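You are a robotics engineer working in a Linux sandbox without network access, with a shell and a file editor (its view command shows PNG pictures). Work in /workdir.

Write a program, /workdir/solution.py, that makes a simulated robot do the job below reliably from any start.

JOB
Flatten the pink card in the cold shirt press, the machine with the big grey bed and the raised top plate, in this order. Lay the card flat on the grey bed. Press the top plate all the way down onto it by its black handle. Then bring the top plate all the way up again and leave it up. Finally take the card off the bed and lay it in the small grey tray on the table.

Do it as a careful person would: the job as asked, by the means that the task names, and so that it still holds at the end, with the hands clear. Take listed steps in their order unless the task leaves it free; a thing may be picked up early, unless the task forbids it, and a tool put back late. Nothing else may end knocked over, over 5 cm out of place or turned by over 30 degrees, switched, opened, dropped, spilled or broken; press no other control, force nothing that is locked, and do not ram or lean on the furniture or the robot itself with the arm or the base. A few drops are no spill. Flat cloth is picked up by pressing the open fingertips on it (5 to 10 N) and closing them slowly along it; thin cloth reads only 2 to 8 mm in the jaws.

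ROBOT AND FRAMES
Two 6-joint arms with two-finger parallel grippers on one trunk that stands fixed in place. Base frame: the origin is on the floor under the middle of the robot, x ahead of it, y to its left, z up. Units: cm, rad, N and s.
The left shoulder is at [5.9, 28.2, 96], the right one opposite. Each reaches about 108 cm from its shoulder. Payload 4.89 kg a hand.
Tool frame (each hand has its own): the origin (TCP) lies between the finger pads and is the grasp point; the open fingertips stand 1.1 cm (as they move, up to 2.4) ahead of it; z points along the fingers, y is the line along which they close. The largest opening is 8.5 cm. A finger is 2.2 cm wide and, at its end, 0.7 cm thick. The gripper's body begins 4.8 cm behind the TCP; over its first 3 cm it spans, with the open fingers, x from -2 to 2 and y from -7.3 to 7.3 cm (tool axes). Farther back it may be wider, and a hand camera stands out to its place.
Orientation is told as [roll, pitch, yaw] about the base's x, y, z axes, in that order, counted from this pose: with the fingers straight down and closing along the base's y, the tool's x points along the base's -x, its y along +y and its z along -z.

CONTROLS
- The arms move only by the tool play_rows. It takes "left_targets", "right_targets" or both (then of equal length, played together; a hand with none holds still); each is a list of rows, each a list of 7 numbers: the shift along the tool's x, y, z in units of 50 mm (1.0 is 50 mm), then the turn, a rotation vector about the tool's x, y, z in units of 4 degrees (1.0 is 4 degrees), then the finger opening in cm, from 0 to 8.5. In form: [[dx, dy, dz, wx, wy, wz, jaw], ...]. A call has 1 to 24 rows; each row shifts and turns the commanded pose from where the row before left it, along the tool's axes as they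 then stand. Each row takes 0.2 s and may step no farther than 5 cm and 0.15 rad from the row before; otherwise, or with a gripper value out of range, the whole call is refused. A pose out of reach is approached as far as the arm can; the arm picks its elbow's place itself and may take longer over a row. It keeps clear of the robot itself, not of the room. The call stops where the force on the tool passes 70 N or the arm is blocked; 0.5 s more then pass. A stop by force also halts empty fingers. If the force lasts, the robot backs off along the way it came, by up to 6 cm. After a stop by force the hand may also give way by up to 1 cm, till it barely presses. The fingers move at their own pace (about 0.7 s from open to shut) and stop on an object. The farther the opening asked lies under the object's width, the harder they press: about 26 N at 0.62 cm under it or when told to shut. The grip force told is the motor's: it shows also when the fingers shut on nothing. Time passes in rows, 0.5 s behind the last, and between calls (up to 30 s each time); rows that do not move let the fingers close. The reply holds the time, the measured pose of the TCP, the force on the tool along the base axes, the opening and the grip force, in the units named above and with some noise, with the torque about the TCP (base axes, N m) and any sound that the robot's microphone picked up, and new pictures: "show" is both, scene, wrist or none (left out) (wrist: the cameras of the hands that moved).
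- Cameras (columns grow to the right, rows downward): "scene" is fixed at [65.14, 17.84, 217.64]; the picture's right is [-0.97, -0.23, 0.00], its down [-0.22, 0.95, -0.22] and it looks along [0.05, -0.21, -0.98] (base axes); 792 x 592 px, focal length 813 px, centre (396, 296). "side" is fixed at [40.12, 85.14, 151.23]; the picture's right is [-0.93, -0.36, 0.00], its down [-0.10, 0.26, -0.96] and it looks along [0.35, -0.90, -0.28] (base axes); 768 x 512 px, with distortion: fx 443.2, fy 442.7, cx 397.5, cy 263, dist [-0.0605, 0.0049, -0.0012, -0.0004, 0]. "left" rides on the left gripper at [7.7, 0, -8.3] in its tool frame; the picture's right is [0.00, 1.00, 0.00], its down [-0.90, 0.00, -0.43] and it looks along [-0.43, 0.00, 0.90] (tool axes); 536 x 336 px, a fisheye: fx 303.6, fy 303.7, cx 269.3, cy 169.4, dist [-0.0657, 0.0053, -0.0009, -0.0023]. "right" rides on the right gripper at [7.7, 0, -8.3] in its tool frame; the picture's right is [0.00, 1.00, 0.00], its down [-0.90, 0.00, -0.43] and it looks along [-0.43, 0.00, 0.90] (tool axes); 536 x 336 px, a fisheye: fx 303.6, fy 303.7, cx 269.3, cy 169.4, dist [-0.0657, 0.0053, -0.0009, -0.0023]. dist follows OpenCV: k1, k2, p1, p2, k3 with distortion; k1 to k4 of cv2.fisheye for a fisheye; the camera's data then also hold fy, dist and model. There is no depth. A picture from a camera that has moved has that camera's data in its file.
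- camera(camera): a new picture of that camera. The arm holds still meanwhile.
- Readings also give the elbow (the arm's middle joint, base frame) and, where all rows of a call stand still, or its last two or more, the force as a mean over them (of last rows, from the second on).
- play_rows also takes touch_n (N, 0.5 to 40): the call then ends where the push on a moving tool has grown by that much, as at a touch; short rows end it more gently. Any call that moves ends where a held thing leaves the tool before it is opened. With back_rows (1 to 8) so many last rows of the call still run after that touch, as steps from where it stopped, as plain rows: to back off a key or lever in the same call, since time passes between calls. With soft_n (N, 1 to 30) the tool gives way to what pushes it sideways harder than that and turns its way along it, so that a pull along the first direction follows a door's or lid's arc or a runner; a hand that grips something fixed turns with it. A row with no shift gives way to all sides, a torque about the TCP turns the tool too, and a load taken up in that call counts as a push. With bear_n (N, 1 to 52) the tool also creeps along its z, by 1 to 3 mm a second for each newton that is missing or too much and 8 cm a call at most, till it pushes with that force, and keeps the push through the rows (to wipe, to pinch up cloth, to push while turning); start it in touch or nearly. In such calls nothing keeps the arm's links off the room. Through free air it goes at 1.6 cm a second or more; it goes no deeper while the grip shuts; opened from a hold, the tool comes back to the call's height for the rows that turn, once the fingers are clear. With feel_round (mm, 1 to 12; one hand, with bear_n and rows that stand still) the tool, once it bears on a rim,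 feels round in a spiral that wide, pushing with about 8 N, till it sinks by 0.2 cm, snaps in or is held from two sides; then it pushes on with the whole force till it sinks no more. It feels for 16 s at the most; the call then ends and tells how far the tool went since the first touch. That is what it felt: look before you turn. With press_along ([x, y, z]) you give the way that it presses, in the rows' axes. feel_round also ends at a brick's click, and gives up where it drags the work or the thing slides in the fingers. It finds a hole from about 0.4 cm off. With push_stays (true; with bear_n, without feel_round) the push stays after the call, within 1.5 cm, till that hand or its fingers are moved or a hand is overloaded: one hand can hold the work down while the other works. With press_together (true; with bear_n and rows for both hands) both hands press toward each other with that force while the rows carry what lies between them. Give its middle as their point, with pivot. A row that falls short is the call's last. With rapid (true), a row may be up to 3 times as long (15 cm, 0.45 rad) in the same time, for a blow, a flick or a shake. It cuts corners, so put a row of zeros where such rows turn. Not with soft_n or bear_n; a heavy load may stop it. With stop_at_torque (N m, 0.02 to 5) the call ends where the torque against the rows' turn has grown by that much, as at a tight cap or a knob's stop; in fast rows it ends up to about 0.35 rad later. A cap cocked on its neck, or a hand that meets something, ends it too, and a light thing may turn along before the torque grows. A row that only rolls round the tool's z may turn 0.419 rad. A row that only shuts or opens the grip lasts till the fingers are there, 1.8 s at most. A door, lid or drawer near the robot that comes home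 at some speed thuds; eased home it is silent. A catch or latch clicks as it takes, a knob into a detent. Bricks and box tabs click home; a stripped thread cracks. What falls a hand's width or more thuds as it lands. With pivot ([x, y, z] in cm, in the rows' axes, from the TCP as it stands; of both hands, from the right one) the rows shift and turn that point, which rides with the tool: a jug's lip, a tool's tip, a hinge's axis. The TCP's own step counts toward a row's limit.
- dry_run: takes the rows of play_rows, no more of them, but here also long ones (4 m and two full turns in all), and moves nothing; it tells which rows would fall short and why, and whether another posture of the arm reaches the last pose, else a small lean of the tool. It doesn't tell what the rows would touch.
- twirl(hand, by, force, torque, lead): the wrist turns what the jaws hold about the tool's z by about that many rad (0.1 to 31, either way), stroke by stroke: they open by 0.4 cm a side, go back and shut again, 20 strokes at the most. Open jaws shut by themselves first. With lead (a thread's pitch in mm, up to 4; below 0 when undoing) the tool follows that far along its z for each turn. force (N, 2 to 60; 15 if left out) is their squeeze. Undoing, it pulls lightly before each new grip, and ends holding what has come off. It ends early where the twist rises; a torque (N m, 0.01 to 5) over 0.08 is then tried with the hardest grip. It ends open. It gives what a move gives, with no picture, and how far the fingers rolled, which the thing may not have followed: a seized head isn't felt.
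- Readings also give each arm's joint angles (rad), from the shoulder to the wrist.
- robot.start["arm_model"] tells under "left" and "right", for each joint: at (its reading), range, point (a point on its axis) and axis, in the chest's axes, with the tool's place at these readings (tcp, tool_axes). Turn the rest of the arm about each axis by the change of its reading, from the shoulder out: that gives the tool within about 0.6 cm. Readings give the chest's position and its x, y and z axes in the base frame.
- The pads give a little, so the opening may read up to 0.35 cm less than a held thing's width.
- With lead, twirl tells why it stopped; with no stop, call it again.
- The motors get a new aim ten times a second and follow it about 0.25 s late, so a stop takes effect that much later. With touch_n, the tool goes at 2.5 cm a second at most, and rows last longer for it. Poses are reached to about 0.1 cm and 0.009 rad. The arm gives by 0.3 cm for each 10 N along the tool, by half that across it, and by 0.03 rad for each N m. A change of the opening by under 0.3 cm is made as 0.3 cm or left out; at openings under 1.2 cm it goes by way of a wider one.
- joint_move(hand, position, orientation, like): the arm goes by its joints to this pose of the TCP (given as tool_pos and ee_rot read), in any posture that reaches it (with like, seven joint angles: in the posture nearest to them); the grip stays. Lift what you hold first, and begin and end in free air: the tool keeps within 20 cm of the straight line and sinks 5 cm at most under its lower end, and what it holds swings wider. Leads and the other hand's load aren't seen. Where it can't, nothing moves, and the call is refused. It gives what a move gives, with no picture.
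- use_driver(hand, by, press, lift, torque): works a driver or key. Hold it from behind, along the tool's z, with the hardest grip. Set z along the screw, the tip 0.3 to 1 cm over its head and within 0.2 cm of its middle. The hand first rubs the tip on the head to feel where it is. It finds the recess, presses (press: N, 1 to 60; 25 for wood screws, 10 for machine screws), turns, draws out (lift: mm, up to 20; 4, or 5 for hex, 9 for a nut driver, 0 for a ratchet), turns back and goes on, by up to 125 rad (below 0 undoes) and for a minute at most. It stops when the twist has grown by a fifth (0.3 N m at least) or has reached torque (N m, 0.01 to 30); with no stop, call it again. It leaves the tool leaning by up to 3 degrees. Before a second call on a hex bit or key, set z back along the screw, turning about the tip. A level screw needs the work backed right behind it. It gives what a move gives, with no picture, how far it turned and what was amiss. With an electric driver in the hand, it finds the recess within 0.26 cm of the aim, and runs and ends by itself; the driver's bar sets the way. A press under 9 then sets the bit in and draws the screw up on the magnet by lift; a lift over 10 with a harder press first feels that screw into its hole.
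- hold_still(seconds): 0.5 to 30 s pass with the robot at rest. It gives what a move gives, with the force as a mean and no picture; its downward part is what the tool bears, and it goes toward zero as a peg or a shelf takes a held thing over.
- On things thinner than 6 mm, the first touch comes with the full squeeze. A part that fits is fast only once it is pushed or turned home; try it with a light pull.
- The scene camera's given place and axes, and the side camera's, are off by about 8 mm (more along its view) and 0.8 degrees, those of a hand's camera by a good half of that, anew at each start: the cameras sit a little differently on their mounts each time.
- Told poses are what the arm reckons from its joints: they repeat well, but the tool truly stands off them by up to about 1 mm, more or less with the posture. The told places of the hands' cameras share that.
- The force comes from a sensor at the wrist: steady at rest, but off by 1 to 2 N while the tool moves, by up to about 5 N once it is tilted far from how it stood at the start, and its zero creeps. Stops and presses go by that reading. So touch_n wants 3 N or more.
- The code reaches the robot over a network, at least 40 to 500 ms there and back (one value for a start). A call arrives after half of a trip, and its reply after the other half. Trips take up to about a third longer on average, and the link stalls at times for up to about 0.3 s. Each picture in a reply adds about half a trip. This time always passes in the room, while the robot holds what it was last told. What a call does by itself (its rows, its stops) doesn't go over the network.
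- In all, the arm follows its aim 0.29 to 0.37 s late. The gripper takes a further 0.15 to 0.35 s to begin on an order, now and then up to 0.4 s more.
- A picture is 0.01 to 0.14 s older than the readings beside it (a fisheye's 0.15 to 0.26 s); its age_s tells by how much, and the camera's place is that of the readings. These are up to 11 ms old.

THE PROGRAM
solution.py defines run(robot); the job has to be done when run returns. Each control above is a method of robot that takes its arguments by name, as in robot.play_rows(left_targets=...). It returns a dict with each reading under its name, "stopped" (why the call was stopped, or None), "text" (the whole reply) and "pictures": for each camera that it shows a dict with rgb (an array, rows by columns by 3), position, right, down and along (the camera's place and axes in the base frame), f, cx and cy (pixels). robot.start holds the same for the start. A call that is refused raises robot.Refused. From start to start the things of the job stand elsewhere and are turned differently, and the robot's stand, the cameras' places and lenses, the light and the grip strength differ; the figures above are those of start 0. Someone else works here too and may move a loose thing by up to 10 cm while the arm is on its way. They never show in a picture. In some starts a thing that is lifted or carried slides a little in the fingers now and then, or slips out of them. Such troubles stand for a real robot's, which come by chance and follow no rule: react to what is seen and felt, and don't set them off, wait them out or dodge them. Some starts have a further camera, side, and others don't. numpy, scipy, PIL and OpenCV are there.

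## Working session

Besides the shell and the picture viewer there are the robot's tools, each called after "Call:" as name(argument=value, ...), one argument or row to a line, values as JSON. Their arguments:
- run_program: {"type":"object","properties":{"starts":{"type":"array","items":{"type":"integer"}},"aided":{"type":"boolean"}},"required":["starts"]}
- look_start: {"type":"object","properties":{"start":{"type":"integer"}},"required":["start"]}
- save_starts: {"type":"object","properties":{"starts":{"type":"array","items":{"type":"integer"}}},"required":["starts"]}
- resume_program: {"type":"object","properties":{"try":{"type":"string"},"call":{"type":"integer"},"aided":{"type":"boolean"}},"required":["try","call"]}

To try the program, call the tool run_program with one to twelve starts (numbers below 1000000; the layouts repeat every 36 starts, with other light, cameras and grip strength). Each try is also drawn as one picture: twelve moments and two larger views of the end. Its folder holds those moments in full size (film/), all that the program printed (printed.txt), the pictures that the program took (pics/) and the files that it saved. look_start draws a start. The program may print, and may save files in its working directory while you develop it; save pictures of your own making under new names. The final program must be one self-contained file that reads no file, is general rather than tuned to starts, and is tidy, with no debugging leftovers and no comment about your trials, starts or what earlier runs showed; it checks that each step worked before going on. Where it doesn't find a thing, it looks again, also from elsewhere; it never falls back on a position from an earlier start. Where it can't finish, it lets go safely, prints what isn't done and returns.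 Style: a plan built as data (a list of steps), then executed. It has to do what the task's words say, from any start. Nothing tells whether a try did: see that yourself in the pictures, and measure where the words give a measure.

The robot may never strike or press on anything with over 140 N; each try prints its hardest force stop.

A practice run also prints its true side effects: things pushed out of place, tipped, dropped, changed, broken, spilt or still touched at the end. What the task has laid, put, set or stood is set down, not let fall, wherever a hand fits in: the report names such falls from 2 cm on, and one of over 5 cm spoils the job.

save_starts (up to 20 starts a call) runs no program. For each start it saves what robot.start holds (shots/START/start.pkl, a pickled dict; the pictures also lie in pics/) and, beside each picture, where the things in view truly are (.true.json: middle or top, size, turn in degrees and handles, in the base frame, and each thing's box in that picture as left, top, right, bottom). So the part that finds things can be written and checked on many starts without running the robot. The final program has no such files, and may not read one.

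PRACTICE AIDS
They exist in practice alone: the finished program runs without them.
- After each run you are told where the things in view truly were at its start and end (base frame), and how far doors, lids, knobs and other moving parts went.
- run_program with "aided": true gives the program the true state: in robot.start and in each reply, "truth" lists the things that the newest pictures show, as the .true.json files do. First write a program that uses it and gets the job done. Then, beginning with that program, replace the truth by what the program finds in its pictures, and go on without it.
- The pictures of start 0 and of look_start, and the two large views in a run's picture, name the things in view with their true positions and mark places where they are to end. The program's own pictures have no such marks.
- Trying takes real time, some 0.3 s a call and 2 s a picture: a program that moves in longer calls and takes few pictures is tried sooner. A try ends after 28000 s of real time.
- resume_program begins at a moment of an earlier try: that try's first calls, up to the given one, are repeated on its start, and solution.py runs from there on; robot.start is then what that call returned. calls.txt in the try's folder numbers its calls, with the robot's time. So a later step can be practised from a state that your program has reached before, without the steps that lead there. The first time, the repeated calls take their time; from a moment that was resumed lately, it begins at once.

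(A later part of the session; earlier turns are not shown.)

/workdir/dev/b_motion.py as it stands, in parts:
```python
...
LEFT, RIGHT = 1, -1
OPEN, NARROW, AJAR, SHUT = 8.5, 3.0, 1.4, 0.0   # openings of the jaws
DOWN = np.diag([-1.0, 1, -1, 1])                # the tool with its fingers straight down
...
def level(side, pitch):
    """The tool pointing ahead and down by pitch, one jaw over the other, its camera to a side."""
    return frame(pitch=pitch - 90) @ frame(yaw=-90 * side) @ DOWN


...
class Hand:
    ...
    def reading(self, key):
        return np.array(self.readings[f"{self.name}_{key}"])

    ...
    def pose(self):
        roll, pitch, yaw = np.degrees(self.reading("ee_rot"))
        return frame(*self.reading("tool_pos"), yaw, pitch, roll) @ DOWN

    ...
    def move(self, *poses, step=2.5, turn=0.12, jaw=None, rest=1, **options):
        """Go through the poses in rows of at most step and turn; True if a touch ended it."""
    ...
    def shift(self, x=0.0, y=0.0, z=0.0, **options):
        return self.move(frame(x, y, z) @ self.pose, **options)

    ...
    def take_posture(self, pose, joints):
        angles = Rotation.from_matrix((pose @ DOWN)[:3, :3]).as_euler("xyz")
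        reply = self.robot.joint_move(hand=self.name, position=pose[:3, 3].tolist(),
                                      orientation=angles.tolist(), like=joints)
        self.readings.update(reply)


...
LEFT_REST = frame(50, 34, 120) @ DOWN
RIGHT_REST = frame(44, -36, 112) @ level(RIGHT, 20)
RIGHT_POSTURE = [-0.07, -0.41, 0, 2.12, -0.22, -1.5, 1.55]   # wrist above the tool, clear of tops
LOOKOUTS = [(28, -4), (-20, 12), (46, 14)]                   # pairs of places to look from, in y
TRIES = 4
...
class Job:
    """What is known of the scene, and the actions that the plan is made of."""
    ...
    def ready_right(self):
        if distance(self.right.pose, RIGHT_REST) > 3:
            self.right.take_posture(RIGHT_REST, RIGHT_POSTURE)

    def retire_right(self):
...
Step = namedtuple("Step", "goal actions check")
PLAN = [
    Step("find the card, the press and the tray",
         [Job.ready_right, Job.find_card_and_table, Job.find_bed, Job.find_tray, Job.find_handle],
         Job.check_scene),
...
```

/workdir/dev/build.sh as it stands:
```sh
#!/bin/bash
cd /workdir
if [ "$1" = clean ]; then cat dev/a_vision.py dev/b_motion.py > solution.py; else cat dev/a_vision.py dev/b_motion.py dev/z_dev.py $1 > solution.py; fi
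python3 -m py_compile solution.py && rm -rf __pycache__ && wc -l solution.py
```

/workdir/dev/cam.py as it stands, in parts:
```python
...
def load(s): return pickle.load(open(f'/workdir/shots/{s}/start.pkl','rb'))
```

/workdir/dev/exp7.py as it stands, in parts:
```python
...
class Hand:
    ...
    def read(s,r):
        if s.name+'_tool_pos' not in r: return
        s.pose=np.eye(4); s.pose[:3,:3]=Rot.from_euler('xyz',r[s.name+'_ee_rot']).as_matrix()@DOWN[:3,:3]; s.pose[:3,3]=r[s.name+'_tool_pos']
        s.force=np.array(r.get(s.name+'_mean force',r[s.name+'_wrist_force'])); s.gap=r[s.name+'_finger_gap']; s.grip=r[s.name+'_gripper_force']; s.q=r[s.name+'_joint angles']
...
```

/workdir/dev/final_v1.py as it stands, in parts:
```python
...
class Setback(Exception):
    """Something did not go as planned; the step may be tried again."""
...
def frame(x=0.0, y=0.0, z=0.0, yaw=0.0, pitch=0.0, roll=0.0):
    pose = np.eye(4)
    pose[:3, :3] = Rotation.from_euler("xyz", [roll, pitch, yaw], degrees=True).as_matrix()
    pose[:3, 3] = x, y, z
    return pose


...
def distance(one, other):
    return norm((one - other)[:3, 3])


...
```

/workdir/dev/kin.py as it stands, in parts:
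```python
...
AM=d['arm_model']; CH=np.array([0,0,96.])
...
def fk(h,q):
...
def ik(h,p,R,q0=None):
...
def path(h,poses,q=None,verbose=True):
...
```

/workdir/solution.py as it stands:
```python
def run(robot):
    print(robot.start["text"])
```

```bash
cd /workdir; cat > dev/t7.py <<'EOF'
import sys; sys.path.insert(0,'/workdir/dev')
from kin import *
qs=np.array(AM['right']['at'])
def swing(q0,q1):
    p0=fk('right',q0)[0]; p=fk('right',q1)[0]; worst=0; low=1e9; ymax=-1e9; xmax=-1e9
    for s in np.linspace(0,1,41):
        t,RR,pts=fk('right',q0+(q1-q0)*s)
        d=p-p0; u=np.clip((t-p0)@d/max(d@d,1e-9),0,1)
        worst=max(worst,np.linalg.norm(t-p0-u*d)); low=min(low,t[2]); ymax=max(ymax,t[1]); xmax=max(xmax,t[0])
    return worst, min(p0[2],p[2])-low, ymax, xmax
like=[-0.58,-0.65,0,2.23,-0.4,-1.03,1.35]
for p in ([44,-36,112],[44,-28,112],[44,-28,120],[44,-20,120],[50,-28,120],[50,-20,125],[55,-20,125],[50,-15,125]):
  for pitch,yaw in ((20,0),(20,30),(20,45),(40,45),(0,45),(20,60)):
    q1,e=ik('right',np.array(p,float),level(pitch,yaw,-1),like)
    print(p,pitch,yaw,q1.round(2),'e %.2f'%e,np.round(swing(qs,q1),1))
EOF
python3 dev/t7.py
cat > dev/test_spike.py <<'EOF'
# test harness: repeat the drag that gave a spike, to see how often spikes come
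def run(robot):
    job = Job(robot); L = job.left; L.jaw = NARROW
    push = {"bear_n": 6, "press_along": (-L.pose[2, :3]).tolist()}
    start = L.pose
    try: L.shift(-0.2, -5.5, 0, step=0.7, **push); print("first ok")
    except Setback as e: print("first", e)
    rng = np.random.default_rng(0)
    y = L.pose[1, 3]
    for i in range(40):
        sign = 1 if L.pose[1, 3] < start[1, 3] - 2 else -1
        L.shift(z=1)
        L.shift(z=-3, step=0.4, touch_n=3)
        L.move(rest=3, **push)
        f0 = L.reading("wrist_force")
        try: t = L.shift(start[0, 3] - L.pose[0, 3], sign * 4, 0, step=0.7, touch_n=12, **push)
        except Setback as e: t = str(e)
        print(i, sign, t, f0, L.reading("wrist_force"), L.reading("tool_pos"))
EOF
cat dev/a_vision.py dev/b_motion.py dev/test_spike.py > solution.py
```

```text
[44, -36, 112] 20 0 [-0.58 -0.65  0.    2.23 -0.4  -1.03  1.35] e 0.00 [ 19.9   0.  -13.5  51.3]
[44, -36, 112] 20 30 [-1.06 -0.28  0.    2.29 -1.15 -0.35 -0.03] e 0.10 [ 15.9   0.  -21.9  51.3]
[44, -36, 112] 20 45 [-0.89 -0.08  0.    2.19 -1.15 -0.36 -0.14] e 3.38 [ 15.7   0.  -20.8  51.3]
[44, -36, 112] 40 45 [-0.74 -0.14  0.    1.98 -1.15 -0.7   0.15] e 2.91 [ 16.1   0.  -17.7  51.4]
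[44, -36, 112] 0 45 [-1.09 -0.43  0.    2.33  0.33  0.31  1.57] e 0.00 [  8.1   0.  -28.2  51.3]
[44, -36, 112] 20 60 [-0.76  0.05  0.    2.1  -1.15 -0.38 -0.23] e 7.60 [ 15.7   0.  -19.5  51.3]
[44, -28, 112] 20 0 [ 0.04 -0.48  0.    2.16 -0.25 -1.61  1.58] e 0.00 [28.9  0.  -3.6 51.3]
[44, -28, 112] 20 30 [-0.67 -0.46  0.    2.2  -0.61 -0.51  0.86] e 0.00 [ 17.4   0.  -16.2  51.3]
[44, -28, 112] 20 45 [-0.75 -0.19  0.    2.2  -1.04 -0.35  0.11] e 0.00 [ 15.8   0.  -18.3  51.3]
[44, -28, 112] 40 45 [-0.53 -0.19  0.    1.95 -1.09 -0.74  0.38] e 0.00 [ 18.7   0.  -14.3  51.3]
[44, -28, 112] 0 45 [-0.84 -0.53  0.    2.37  0.28  0.05  1.57] e 0.00 [  9.3   0.  -22.2  51.3]
[44, -28, 112] 20 60 [-0.63 -0.01  0.    2.12 -1.15 -0.36 -0.15] e 3.05 [ 15.8   0.  -17.3  51.3]
[44, -28, 120] 20 0 [ 0.04 -0.48  0.    1.95 -0.45 -1.61  1.58] e 0.00 [29.4  0.  -3.6 51.3]
[44, -28, 120] 20 30 [-0.67 -0.47  0.    2.   -0.82 -0.51  0.86] e 0.00 [ 16.6   0.  -15.9  51.3]
[44, -28, 120] 20 45 [-0.71 -0.27  0.    2.   -1.15 -0.36  0.27] e 0.88 [ 15.3   0.3 -17.4  51.3]
[44, -28, 120] 40 45 [-0.46 -0.22  0.    1.77 -1.15 -0.77  0.54] e 2.42 [ 19.3   0.  -13.   51.3]
[44, -28, 120] 0 45 [-0.84 -0.57  0.    2.18  0.05  0.05  1.57] e 0.00 [  9.3   0.8 -21.8  51.3]
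[44, -28, 120] 20 60 [-0.57 -0.12  0.    1.94 -1.15 -0.34  0.14] e 5.07 [ 15.1   0.  -16.1  51.3]
[44, -20, 120] 20 0 [ 0.44 -0.29  0.    1.84 -0.4  -1.98  1.73] e 0.00 [29.7  0.   3.4 51.3]
[44, -20, 120] 20 30 [-0.16 -0.45  0.    1.94 -0.52 -0.94  1.3 ] e 0.00 [18.7  0.  -7.2 51.3]
[44, -20, 120] 20 45 [-0.37 -0.34  0.    1.92 -0.72 -0.54  0.91] e 0.00 [ 14.4   0.  -11.6  51.3]
[44, -20, 120] 40 45 [-0.19 -0.19  0.    1.67 -1.07 -0.88  0.81] e 0.00 [18.4  0.  -8.1 51.3]
[44, -20, 120] 0 45 [-0.44 -0.55  0.    2.18  0.05 -0.34  1.57] e 0.00 [ 10.8   0.  -13.3  51.3]
[44, -20, 120] 20 60 [-0.44 -0.13  0.    1.9  -1.15 -0.36  0.24] e 0.00 [ 13.    0.6 -13.6  51.3]
[50, -28, 120] 20 0 [ 0.03 -0.34  0.    1.87 -0.39 -1.6   1.58] e 0.00 [28.8  0.  -3.7 53.2]
[50, -28, 120] 20 30 [-0.47 -0.32  0.    1.88 -0.59 -0.66  1.09] e 0.00 [ 19.3   0.  -13.7  51.3]
[50, -28, 120] 20 45 [-0.57 -0.13  0.    1.83 -0.92 -0.41  0.56] e 0.00 [ 17.4   0.1 -16.5  51.3]
[50, -28, 120] 40 45 [-0.41 -0.06  0.    1.61 -1.15 -0.78  0.57] e 0.74 [ 20.1   0.  -12.8  53.2]
[50, -28, 120] 0 45 [-0.63 -0.37  0.    2.08  0.14 -0.15  1.57] e 0.00 [ 12.7   0.9 -19.3  51.3]
[50, -28, 120] 20 60 [-0.53  0.03  0.    1.79 -1.15 -0.34  0.16] e 2.81 [ 17.3   0.1 -16.4  51.6]
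[50, -20, 125] 20 0 [ 0.35 -0.18  0.    1.63 -0.49 -1.9   1.69] e 0.00 [27.8  0.7  2.3 53. ]
[50, -20, 125] 20 30 [-0.12 -0.28  0.    1.71 -0.57 -0.97  1.32] e 0.00 [19.   1.1 -6.7 51.3]
[50, -20, 125] 20 45 [-0.28 -0.19  0.    1.67 -0.73 -0.61  1.02] e 0.00 [ 15.6   1.6 -10.5  51.3]
[50, -20, 125] 40 45 [-0.15 -0.03  0.    1.4  -1.15 -0.91  0.86] e 0.08 [18.3  1.1 -7.6 52. ]
[50, -20, 125] 0 45 [-0.33 -0.37  0.    1.96  0.02 -0.45  1.57] e 0.00 [ 13.2   2.2 -11.9  51.3]
[50, -20, 125] 20 60 [-0.35 -0.01  0.    1.6  -1.11 -0.39  0.47] e 0.00 [ 14.7   2.4 -12.8  51.3]
[55, -20, 125] 20 0 [ 0.3  -0.09  0.    1.55 -0.47 -1.85  1.67] e 0.00 [27.9  0.7  1.7 57.4]
[55, -20, 125] 20 30 [-0.1  -0.16  0.    1.62 -0.53 -0.99  1.33] e 0.00 [20.6  1.2 -6.4 55.2]
[55, -20, 125] 20 45 [-0.23 -0.06  0.    1.56 -0.69 -0.64  1.06] e 0.00 [ 17.9   1.6 -10.   55. ]
[55, -20, 125] 40 45 [-0.13  0.1   0.    1.26 -1.15 -0.92  0.88] e 0.00 [19.9  1.  -7.3 56.4]
[55, -20, 125] 0 45 [-0.28 -0.23  0.    1.86  0.06 -0.51  1.57] e 0.00 [ 15.7   2.3 -11.2  55. ]
[55, -20, 125] 20 60 [-0.3   0.11  0.    1.46 -1.03 -0.41  0.58] e 0.00 [ 17.2   2.2 -12.3  55. ]
[50, -15, 125] 20 0 [ 0.5  -0.08  0.    1.55 -0.5  -2.04  1.76] e 0.00 [26.8  0.7  5.7 52.9]
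[50, -15, 125] 20 30 [ 0.09 -0.23  0.    1.67 -0.51 -1.16  1.41] e 0.00 [19.2  1.  -2.4 51.3]
[50, -15, 125] 20 45 [-0.09 -0.17  0.    1.64 -0.62 -0.76  1.18] e 0.00 [15.6  1.4 -6.4 51.3]
[50, -15, 125] 40 45 [ 0.02  0.01  0.    1.34 -1.08 -1.01  1.01] e 0.00 [17.9  1.  -3.9 51.5]
[50, -15, 125] 0 45 [-0.13 -0.33  0.    1.93  0.03 -0.65  1.57] e 0.00 [13.5  2.  -7.4 51.3]
[50, -15, 125] 20 60 [-0.19 -0.03  0.    1.56 -0.88 -0.48  0.79] e 0.00 [13.8  2.  -9.2 51.3]
```

Call:
resume_program(
  try="024_start90005",
  call=47,
)

```text
start 90005: the program crashed; ended at 158 s after 46 calls; force stops 1, the hardest at 70 N; side effects: none; picture: runs/029_start90005/film.png
truly, at the start (base frame, cm): tape log card middle [61.2, 15.5, 86.1], turned 133.0 degrees; shirt press bed top [87.0, 9.0, 95.0], turned -90.0 degrees; shirt press platen middle [95.1, 9.0, 117.4], turned to 55.0 degrees (shut 0.0, open 55.0); blank badge tray top [63.0, -10.0, 86.3], turned -90.0 degrees; old notes cassette middle [64.0, -27.0, 86.4], turned -85.0 degrees; badge press lever middle [92.5, -31.0, 126.8], turned to -0.0 degrees (shut 0.0, open 60.0); scrap tape reel middle [66.0, -44.0, 86.5], turned 15.0 degrees; blank badge tray middle [63.0, -10.0, 87.0], turned -90.0 degrees
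truly, at the end (base frame, cm): tape log card middle [61.4, 13.9, 86.1], turned 135.0 degrees; shirt press bed top [87.0, 9.0, 95.0], turned -90.0 degrees; shirt press platen middle [95.1, 9.0, 117.4], turned to 55.0 degrees (shut 0.0, open 55.0); blank badge tray top [63.0, -10.0, 86.3], turned -90.0 degrees; blank badge tray middle [63.0, -10.0, 87.0], turned -90.0 degrees; old notes cassette middle [64.0, -27.0, 86.4], turned -85.0 degrees; scrap tape reel middle [66.0, -44.0, 86.5], turned 15.0 degrees; bulk eraser switch middle [76.0, -54.0, 90.3], turned to -0.0 degrees (shut 0.0, open 50.0); sticky tape reel middle [66.2, -64.0, 86.5], turned 25.0 degrees
truly, parts that move: shirt press platen turns from 0 (shut) to 55 (open) degrees: 55 at the start, 55 to 55 on the way, 55 at the end; badge press lever turns from 0 (shut) to 60 (open) degrees: -0 at the start, -0 to -0 on the way, -0 at the end; bulk eraser switch turns from 0 (shut) to 50 (open) degrees: -0 at the start, -0 to -0 on the way, -0 at the end
first ok
0 1 False [-0.4  0.1  7. ] [-0.4 -2.9  4.6] [61.13 11.9  88.83]
1 -1 False [-0.7  0.1  6.9] [0.  1.4 4.8] [61.14  7.97 88.83]
2 1 False [-0.8 -0.2  5.9] [ 1.  -2.7  5.1] [61.16 11.92 88.81]
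3 -1 False [-1.2  0.2  6.8] [-1.1  2.3  6.5] [61.21  8.04 88.82]
4 1 False [-0.7  0.4  7. ] [-0.4 -1.6  3.9] [61.22 11.94 88.83]
5 -1 False [-1.3  0.5  6.9] [-0.7  1.5  6.6] [61.21  7.99 88.79]
6 1 False [-0.5 -0.3  6.1] [-1.3 -2.6  6.1] [61.15 11.9  88.83]
7 -1 False [-0.9 -0.3  6.7] [0.  0.9 4.9] [61.16  8.06 88.81]
8 1 False [-0.5 -0.1  7.1] [ 0.3 -2.9  6. ] [61.21 11.89 88.8 ]
9 -1 False [-0.5 -0.3  6.3] [-0.4  1.8  6.3] [61.23  8.01 88.79]
10 1 False [-0.5  0.4  6.8] [ 0.3 -2.2  5.8] [61.19 11.89 88.81]
Traceback (most recent call last):
  File "solution.py", line 900, in run
    L.shift(z=1)
    ~~~~~~~^^^^^
  File "solution.py", line 381, in shift
    return self.move(frame(x, y, z) @ self.pose, **options)
           ~~~~~~~~~^^^^^^^^^^^^^^^^^^^^^^^^^^^^^^^^^^^^^^^
  File "solution.py", line 377, in move
    raise Setback(reply["stopped"] or f"the {self.name} hand could not reach")
<run_path>.Setback: stopped in row 2 (left hand): the force on the tool passed its limit at 70 N (the readings are from after the stop); the commanded pose is now the measured one
```

```bash
cd /workdir; cat > dev/test_spike.py <<'EOF'
# test harness: repeat the drag that gave a spike, to see how often spikes come
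def run(robot):
    job = Job(robot); L = job.left; L.jaw = NARROW
    push = {"bear_n": 6, "press_along": (-L.pose[2, :3]).tolist()}
    start = L.pose
    def do(tag, f):
        before = (L.reading("wrist_force"), L.reading("tool_pos"))
        try: return f()
        except Setback as e:
            print(i, tag, str(e)[:70], *before, L.reading("wrist_force"), L.reading("tool_pos"), L.reading("finger_gap"), job.readings["time"], [l for l in job.readings["text"].split("\n") if "stops so" in l or "sound" in l or "hear" in l])
    for i in range(120):
        sign = 1 if L.pose[1, 3] < start[1, 3] - 2 else -1
        do("lift", lambda: L.shift(z=1))
        do("touch", lambda: L.shift(z=-3, step=0.4, touch_n=3))
        do("bear", lambda: L.move(rest=3, **push))
        do("drag", lambda: L.shift(start[0, 3] - L.pose[0, 3], start[1, 3] - 2 + 2 * sign - L.pose[1, 3], 0, step=0.7, **push))
EOF
cat dev/a_vision.py dev/b_motion.py dev/test_spike.py > solution.py
```

```text
(no output)
```

Call:
resume_program(
  try="024_start90005",
  call=47,
)

```text
start 90005: the program ran to its end; ended at 798 s after 480 calls; force stops 0; side effects: card is still touched; card doesn't lie flat; picture: runs/030_start90005/film.png
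truly, at the start (base frame, cm): tape log card middle [61.2, 15.5, 86.1], turned 133.0 degrees; shirt press bed top [87.0, 9.0, 95.0], turned -90.0 degrees; shirt press platen middle [95.1, 9.0, 117.4], turned to 55.0 degrees (shut 0.0, open 55.0); blank badge tray top [63.0, -10.0, 86.3], turned -90.0 degrees; old notes cassette middle [64.0, -27.0, 86.4], turned -85.0 degrees; badge press lever middle [92.5, -31.0, 126.8], turned to -0.0 degrees (shut 0.0, open 60.0); scrap tape reel middle [66.0, -44.0, 86.5], turned 15.0 degrees; blank badge tray middle [63.0, -10.0, 87.0], turned -90.0 degrees
truly, at the end (base frame, cm): tape log card middle [64.4, 13.7, 86.5], turned 108.0 degrees; shirt press bed top [87.0, 9.0, 95.0], turned -90.0 degrees; shirt press platen middle [95.1, 9.0, 117.4], turned to 55.0 degrees (shut 0.0, open 55.0); blank badge tray top [63.0, -10.0, 86.3], turned -90.0 degrees; blank badge tray middle [63.0, -10.0, 87.0], turned -90.0 degrees; old notes cassette middle [64.0, -27.0, 86.4], turned -85.0 degrees; scrap tape reel middle [66.0, -44.0, 86.5], turned 15.0 degrees; bulk eraser switch middle [76.0, -54.0, 90.3], turned to -0.0 degrees (shut 0.0, open 50.0); sticky tape reel middle [66.2, -64.0, 86.5], turned 25.0 degrees
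truly, parts that move: shirt press platen turns from 0 (shut) to 55 (open) degrees: 55 at the start, 55 to 55 on the way, 55 at the end; badge press lever turns from 0 (shut) to 60 (open) degrees: -0 at the start, -0 to -0 on the way, -0 at the end; bulk eraser switch turns from 0 (shut) to 50 (open) degrees: -0 at the start, -0 to -0 on the way, -0 at the end
```

```bash
cd /workdir; tail -5 runs/029_start90005/calls.txt; cat > solution.py <<'EOF'
def run(robot):
    print("\n".join(l for l in robot.start["text"].split("\n") if not l.startswith(("right", "chest"))))
EOF
```

```text
89 151.4 s play_rows
90 152.8 s play_rows
91 154.1 s play_rows
92 156.7 s play_rows
93 157.5 s play_rows
```

Call:
resume_program(
  try="029_start90005",
  call=92,
)

```text
start 90005: the program ran to its end; ended at 157 s after 0 calls; force stops 0; side effects: card is still touched; picture: runs/031_start90005/film.png
truly, at the start (base frame, cm): tape log card middle [61.2, 15.5, 86.1], turned 133.0 degrees; shirt press bed top [87.0, 9.0, 95.0], turned -90.0 degrees; shirt press platen middle [95.1, 9.0, 117.4], turned to 55.0 degrees (shut 0.0, open 55.0); blank badge tray top [63.0, -10.0, 86.3], turned -90.0 degrees; old notes cassette middle [64.0, -27.0, 86.4], turned -85.0 degrees; badge press lever middle [92.5, -31.0, 126.8], turned to -0.0 degrees (shut 0.0, open 60.0); scrap tape reel middle [66.0, -44.0, 86.5], turned 15.0 degrees; blank badge tray middle [63.0, -10.0, 87.0], turned -90.0 degrees
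truly, at the end (base frame, cm): tape log card middle [61.3, 13.9, 86.1], turned 135.0 degrees; shirt press bed top [87.0, 9.0, 95.0], turned -90.0 degrees; shirt press platen middle [95.1, 9.0, 117.4], turned to 55.0 degrees (shut 0.0, open 55.0); blank badge tray top [63.0, -10.0, 86.3], turned -90.0 degrees; blank badge tray middle [63.0, -10.0, 87.0], turned -90.0 degrees; old notes cassette middle [64.0, -27.0, 86.4], turned -85.0 degrees; scrap tape reel middle [66.0, -44.0, 86.5], turned 15.0 degrees; bulk eraser switch middle [76.0, -54.0, 90.3], turned to -0.0 degrees (shut 0.0, open 50.0); sticky tape reel middle [66.2, -64.0, 86.5], turned 25.0 degrees
truly, parts that move: shirt press platen turns from 0 (shut) to 55 (open) degrees: 55 at the start, 55 to 55 on the way, 55 at the end; badge press lever turns from 0 (shut) to 60 (open) degrees: -0 at the start, -0 to -0 on the way, -0 at the end; bulk eraser switch turns from 0 (shut) to 50 (open) degrees: -0 at the start, -0 to -0 on the way, -0 at the end
time: 156.7
left_tool_pos: [61.21, 11.87, 88.84]
left_ee_rot: [0.0, -0.44, -0.005]
left_wrist_force: [0.3, -2.2, 5.8]
left_ft_torque: [-0.02, -0.03, 0.05]
left_finger_gap: 3.01
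left_gripper_force: 0.2
left_joint angles: [0.34, 0.396, 0.0, 1.991, 2.805, 1.71, 0.305]
left_elbow: [21.2, 35.91, 135.21]
left joints allow a turn about the tool's z of: [3.316, -2.618]
```

Call:
resume_program(
  try="029_start90005",
  call=93,
)

```text
start 90005: the program ran to its end; ended at 158 s after 0 calls; force stops 1, the hardest at 70 N; side effects: none; picture: runs/032_start90005/film.png
truly, at the start (base frame, cm): tape log card middle [61.2, 15.5, 86.1], turned 133.0 degrees; shirt press bed top [87.0, 9.0, 95.0], turned -90.0 degrees; shirt press platen middle [95.1, 9.0, 117.4], turned to 55.0 degrees (shut 0.0, open 55.0); blank badge tray top [63.0, -10.0, 86.3], turned -90.0 degrees; old notes cassette middle [64.0, -27.0, 86.4], turned -85.0 degrees; badge press lever middle [92.5, -31.0, 126.8], turned to -0.0 degrees (shut 0.0, open 60.0); scrap tape reel middle [66.0, -44.0, 86.5], turned 15.0 degrees; blank badge tray middle [63.0, -10.0, 87.0], turned -90.0 degrees
truly, at the end (base frame, cm): tape log card middle [61.4, 13.9, 86.1], turned 135.0 degrees; shirt press bed top [87.0, 9.0, 95.0], turned -90.0 degrees; shirt press platen middle [95.1, 9.0, 117.4], turned to 55.0 degrees (shut 0.0, open 55.0); blank badge tray top [63.0, -10.0, 86.3], turned -90.0 degrees; blank badge tray middle [63.0, -10.0, 87.0], turned -90.0 degrees; old notes cassette middle [64.0, -27.0, 86.4], turned -85.0 degrees; scrap tape reel middle [66.0, -44.0, 86.5], turned 15.0 degrees; bulk eraser switch middle [76.0, -54.0, 90.3], turned to -0.0 degrees (shut 0.0, open 50.0); sticky tape reel middle [66.2, -64.0, 86.5], turned 25.0 degrees
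truly, parts that move: shirt press platen turns from 0 (shut) to 55 (open) degrees: 55 at the start, 55 to 55 on the way, 55 at the end; badge press lever turns from 0 (shut) to 60 (open) degrees: -0 at the start, -0 to -0 on the way, -0 at the end; bulk eraser switch turns from 0 (shut) to 50 (open) degrees: -0 at the start, -0 to -0 on the way, -0 at the end
time: 157.5
left_tool_pos: [61.22, 11.91, 88.87]
left_ee_rot: [0.0, -0.438, -0.005]
left_wrist_force: [0.0, -0.7, 0.1]
left_ft_torque: [0.07, -0.04, 0.07]
left_finger_gap: 3.01
left_gripper_force: 0.0
left_joint angles: [0.339, 0.394, 0.0, 1.991, 2.803, 1.71, 0.305]
left_elbow: [21.2, 35.91, 135.21]
left joints allow a turn about the tool's z of: [3.316, -2.618]
stops so far: 1, the hardest at 70 N
stopped in row 2 (left hand): the force on the tool passed its limit at 70 N (the readings are from after the stop); the commanded pose is now the measured one
```

```bash
cd /workdir; cat > dev/t8.py <<'EOF'
import sys; sys.path.insert(0,'/workdir/dev')
import kin, pickle, glob
from kin import *
def swing(q0,q1):
    p0=fk('right',q0)[0]; p=fk('right',q1)[0]; worst=0
    for s in np.linspace(0,1,81):
        t=fk('right',q0+(q1-q0)*s)[0]
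        d=p-p0; u=np.clip((t-p0)@d/max(d@d,1e-9),0,1)
        worst=max(worst,np.linalg.norm(t-p0-u*d))
    return worst
like=[-0.58,-0.65,0,2.23,-0.4,-1.03,1.35]
for s in ('0','5','8','10','12','24','34','90005','90008'):
    kin.AM['right']=pickle.load(open(f'/workdir/shots/{s}/start.pkl','rb'))['arm_model']['right']
    qs=np.array(kin.AM['right']['at'])
    q1,_=ik('right',np.array([44,-36,112.]),level(20,0,-1),like)
    q2,_=ik('right',np.array([44,-20,120.]),level(20,45,-1),like)
    print(s,'old %.2f new %.2f'%(swing(qs,q1),swing(qs,q2)))
print(q2.round(2))
for s in np.linspace(0,1,6):
    q2,e=ik('right',np.array([44,-20,120.])*(1-s)+s*np.array([44,-36,112.]),level(20,45*(1-s),-1),q2); print(round(s,1),q2.round(2),round(e,3))
EOF
python3 dev/t8.py
python3 - <<'EOF'
p='/workdir/dev/b_motion.py'; s=open(p).read()
def rep(a,b):
    global s
    assert s.count(a)==1,a
    s=s.replace(a,b)
rep('''RIGHT_REST = frame(44, -36, 112) @ level(RIGHT, 20)
RIGHT_POSTURE = [-0.07, -0.41, 0, 2.12, -0.22, -1.5, 1.55]   # wrist above the tool, clear of tops
''','''RIGHT_UPRIGHT = frame(51, -28, 123) @ DOWN
RIGHT_TURNED = frame(44, -20, 120, yaw=45) @ level(RIGHT, 20)
RIGHT_REST = frame(44, -36, 112) @ level(RIGHT, 20)
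RIGHT_POSTURE = [-0.5, -0.5, 0, 2.1, -0.5, -0.8, 1.1]        # joint angles in rad, roughly
''')
rep('''        if distance(self.right.pose, RIGHT_REST) > 3:
            self.right.take_posture(RIGHT_REST, RIGHT_POSTURE)
''','''        """Turn the right wrist over, so that it stands above the tool and clear of the table."""
        self.right.move(RIGHT_UPRIGHT)
        self.right.take_posture(RIGHT_TURNED, RIGHT_POSTURE)
        self.right.move(RIGHT_REST)

    def check_right_ready(self):
        if abs(self.right.reading("joint angles") - RIGHT_POSTURE).max() > 0.6:
            raise Setback("the right arm is not in its working posture")
''')
rep('''    Step("find the card, the press and the tray",
         [Job.ready_right, Job.find_card_and_table,''','''    Step("make the right arm ready",
         [Job.ready_right],
         Job.check_right_ready),
    Step("find the card, the press and the tray",
         [Job.find_card_and_table,''')
open(p,'w').write(s)
EOF
dev/build.sh clean; diff dev/final_v1.py solution.py; awk 'length>100' solution.py
```

```text
0 old 19.94 new 14.41
5 old 19.92 new 14.44
8 old 19.95 new 14.42
10 old 19.95 new 14.39
12 old 19.96 new 14.41
24 old 19.95 new 14.43
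34 old 19.98 new 14.40
90005 old 19.93 new 14.41
90008 old 20.01 new 14.41
[-0.37 -0.34  0.    1.92 -0.72 -0.54  0.91]
0.0 [-0.37 -0.34  0.    1.92 -0.72 -0.54  0.91] 0.0
0.2 [-0.45 -0.43  0.    2.   -0.65 -0.6   1.01] 0.0
0.4 [-0.52 -0.51  0.    2.07 -0.6  -0.67  1.09] 0.0
0.6 [-0.57 -0.58  0.    2.14 -0.54 -0.75  1.17] 0.0
0.8 [-0.6  -0.63  0.    2.19 -0.47 -0.87  1.26] 0.0
1.0 [-0.58 -0.65  0.    2.23 -0.4  -1.03  1.35] 0.0
899 solution.py
395a396,397
> RIGHT_UPRIGHT = frame(51, -28, 123) @ DOWN
> RIGHT_TURNED = frame(44, -20, 120, yaw=45) @ level(RIGHT, 20)
397c399
< RIGHT_POSTURE = [-0.07, -0.41, 0, 2.12, -0.22, -1.5, 1.55]   # wrist above the tool, clear of tops
---
> RIGHT_POSTURE = [-0.5, -0.5, 0, 2.1, -0.5, -0.8, 1.1]        # joint angles in rad, roughly
805,806c807,814
<         if distance(self.right.pose, RIGHT_REST) > 3:
<             self.right.take_posture(RIGHT_REST, RIGHT_POSTURE)
---
>         """Turn the right wrist over, so that it stands above the tool and clear of the table."""
>         self.right.move(RIGHT_UPRIGHT)
>         self.right.take_posture(RIGHT_TURNED, RIGHT_POSTURE)
>         self.right.move(RIGHT_REST)
> 
>     def check_right_ready(self):
>         if abs(self.right.reading("joint angles") - RIGHT_POSTURE).max() > 0.6:
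>             raise Setback("the right arm is not in its working posture")
844a853,855
>     Step("make the right arm ready",
>          [Job.ready_right],
>          Job.check_right_ready),
846c857
<          [Job.ready_right, Job.find_card_and_table, Job.find_bed, Job.find_tray, Job.find_handle],
---
>          [Job.find_card_and_table, Job.find_bed, Job.find_tray, Job.find_handle],
```

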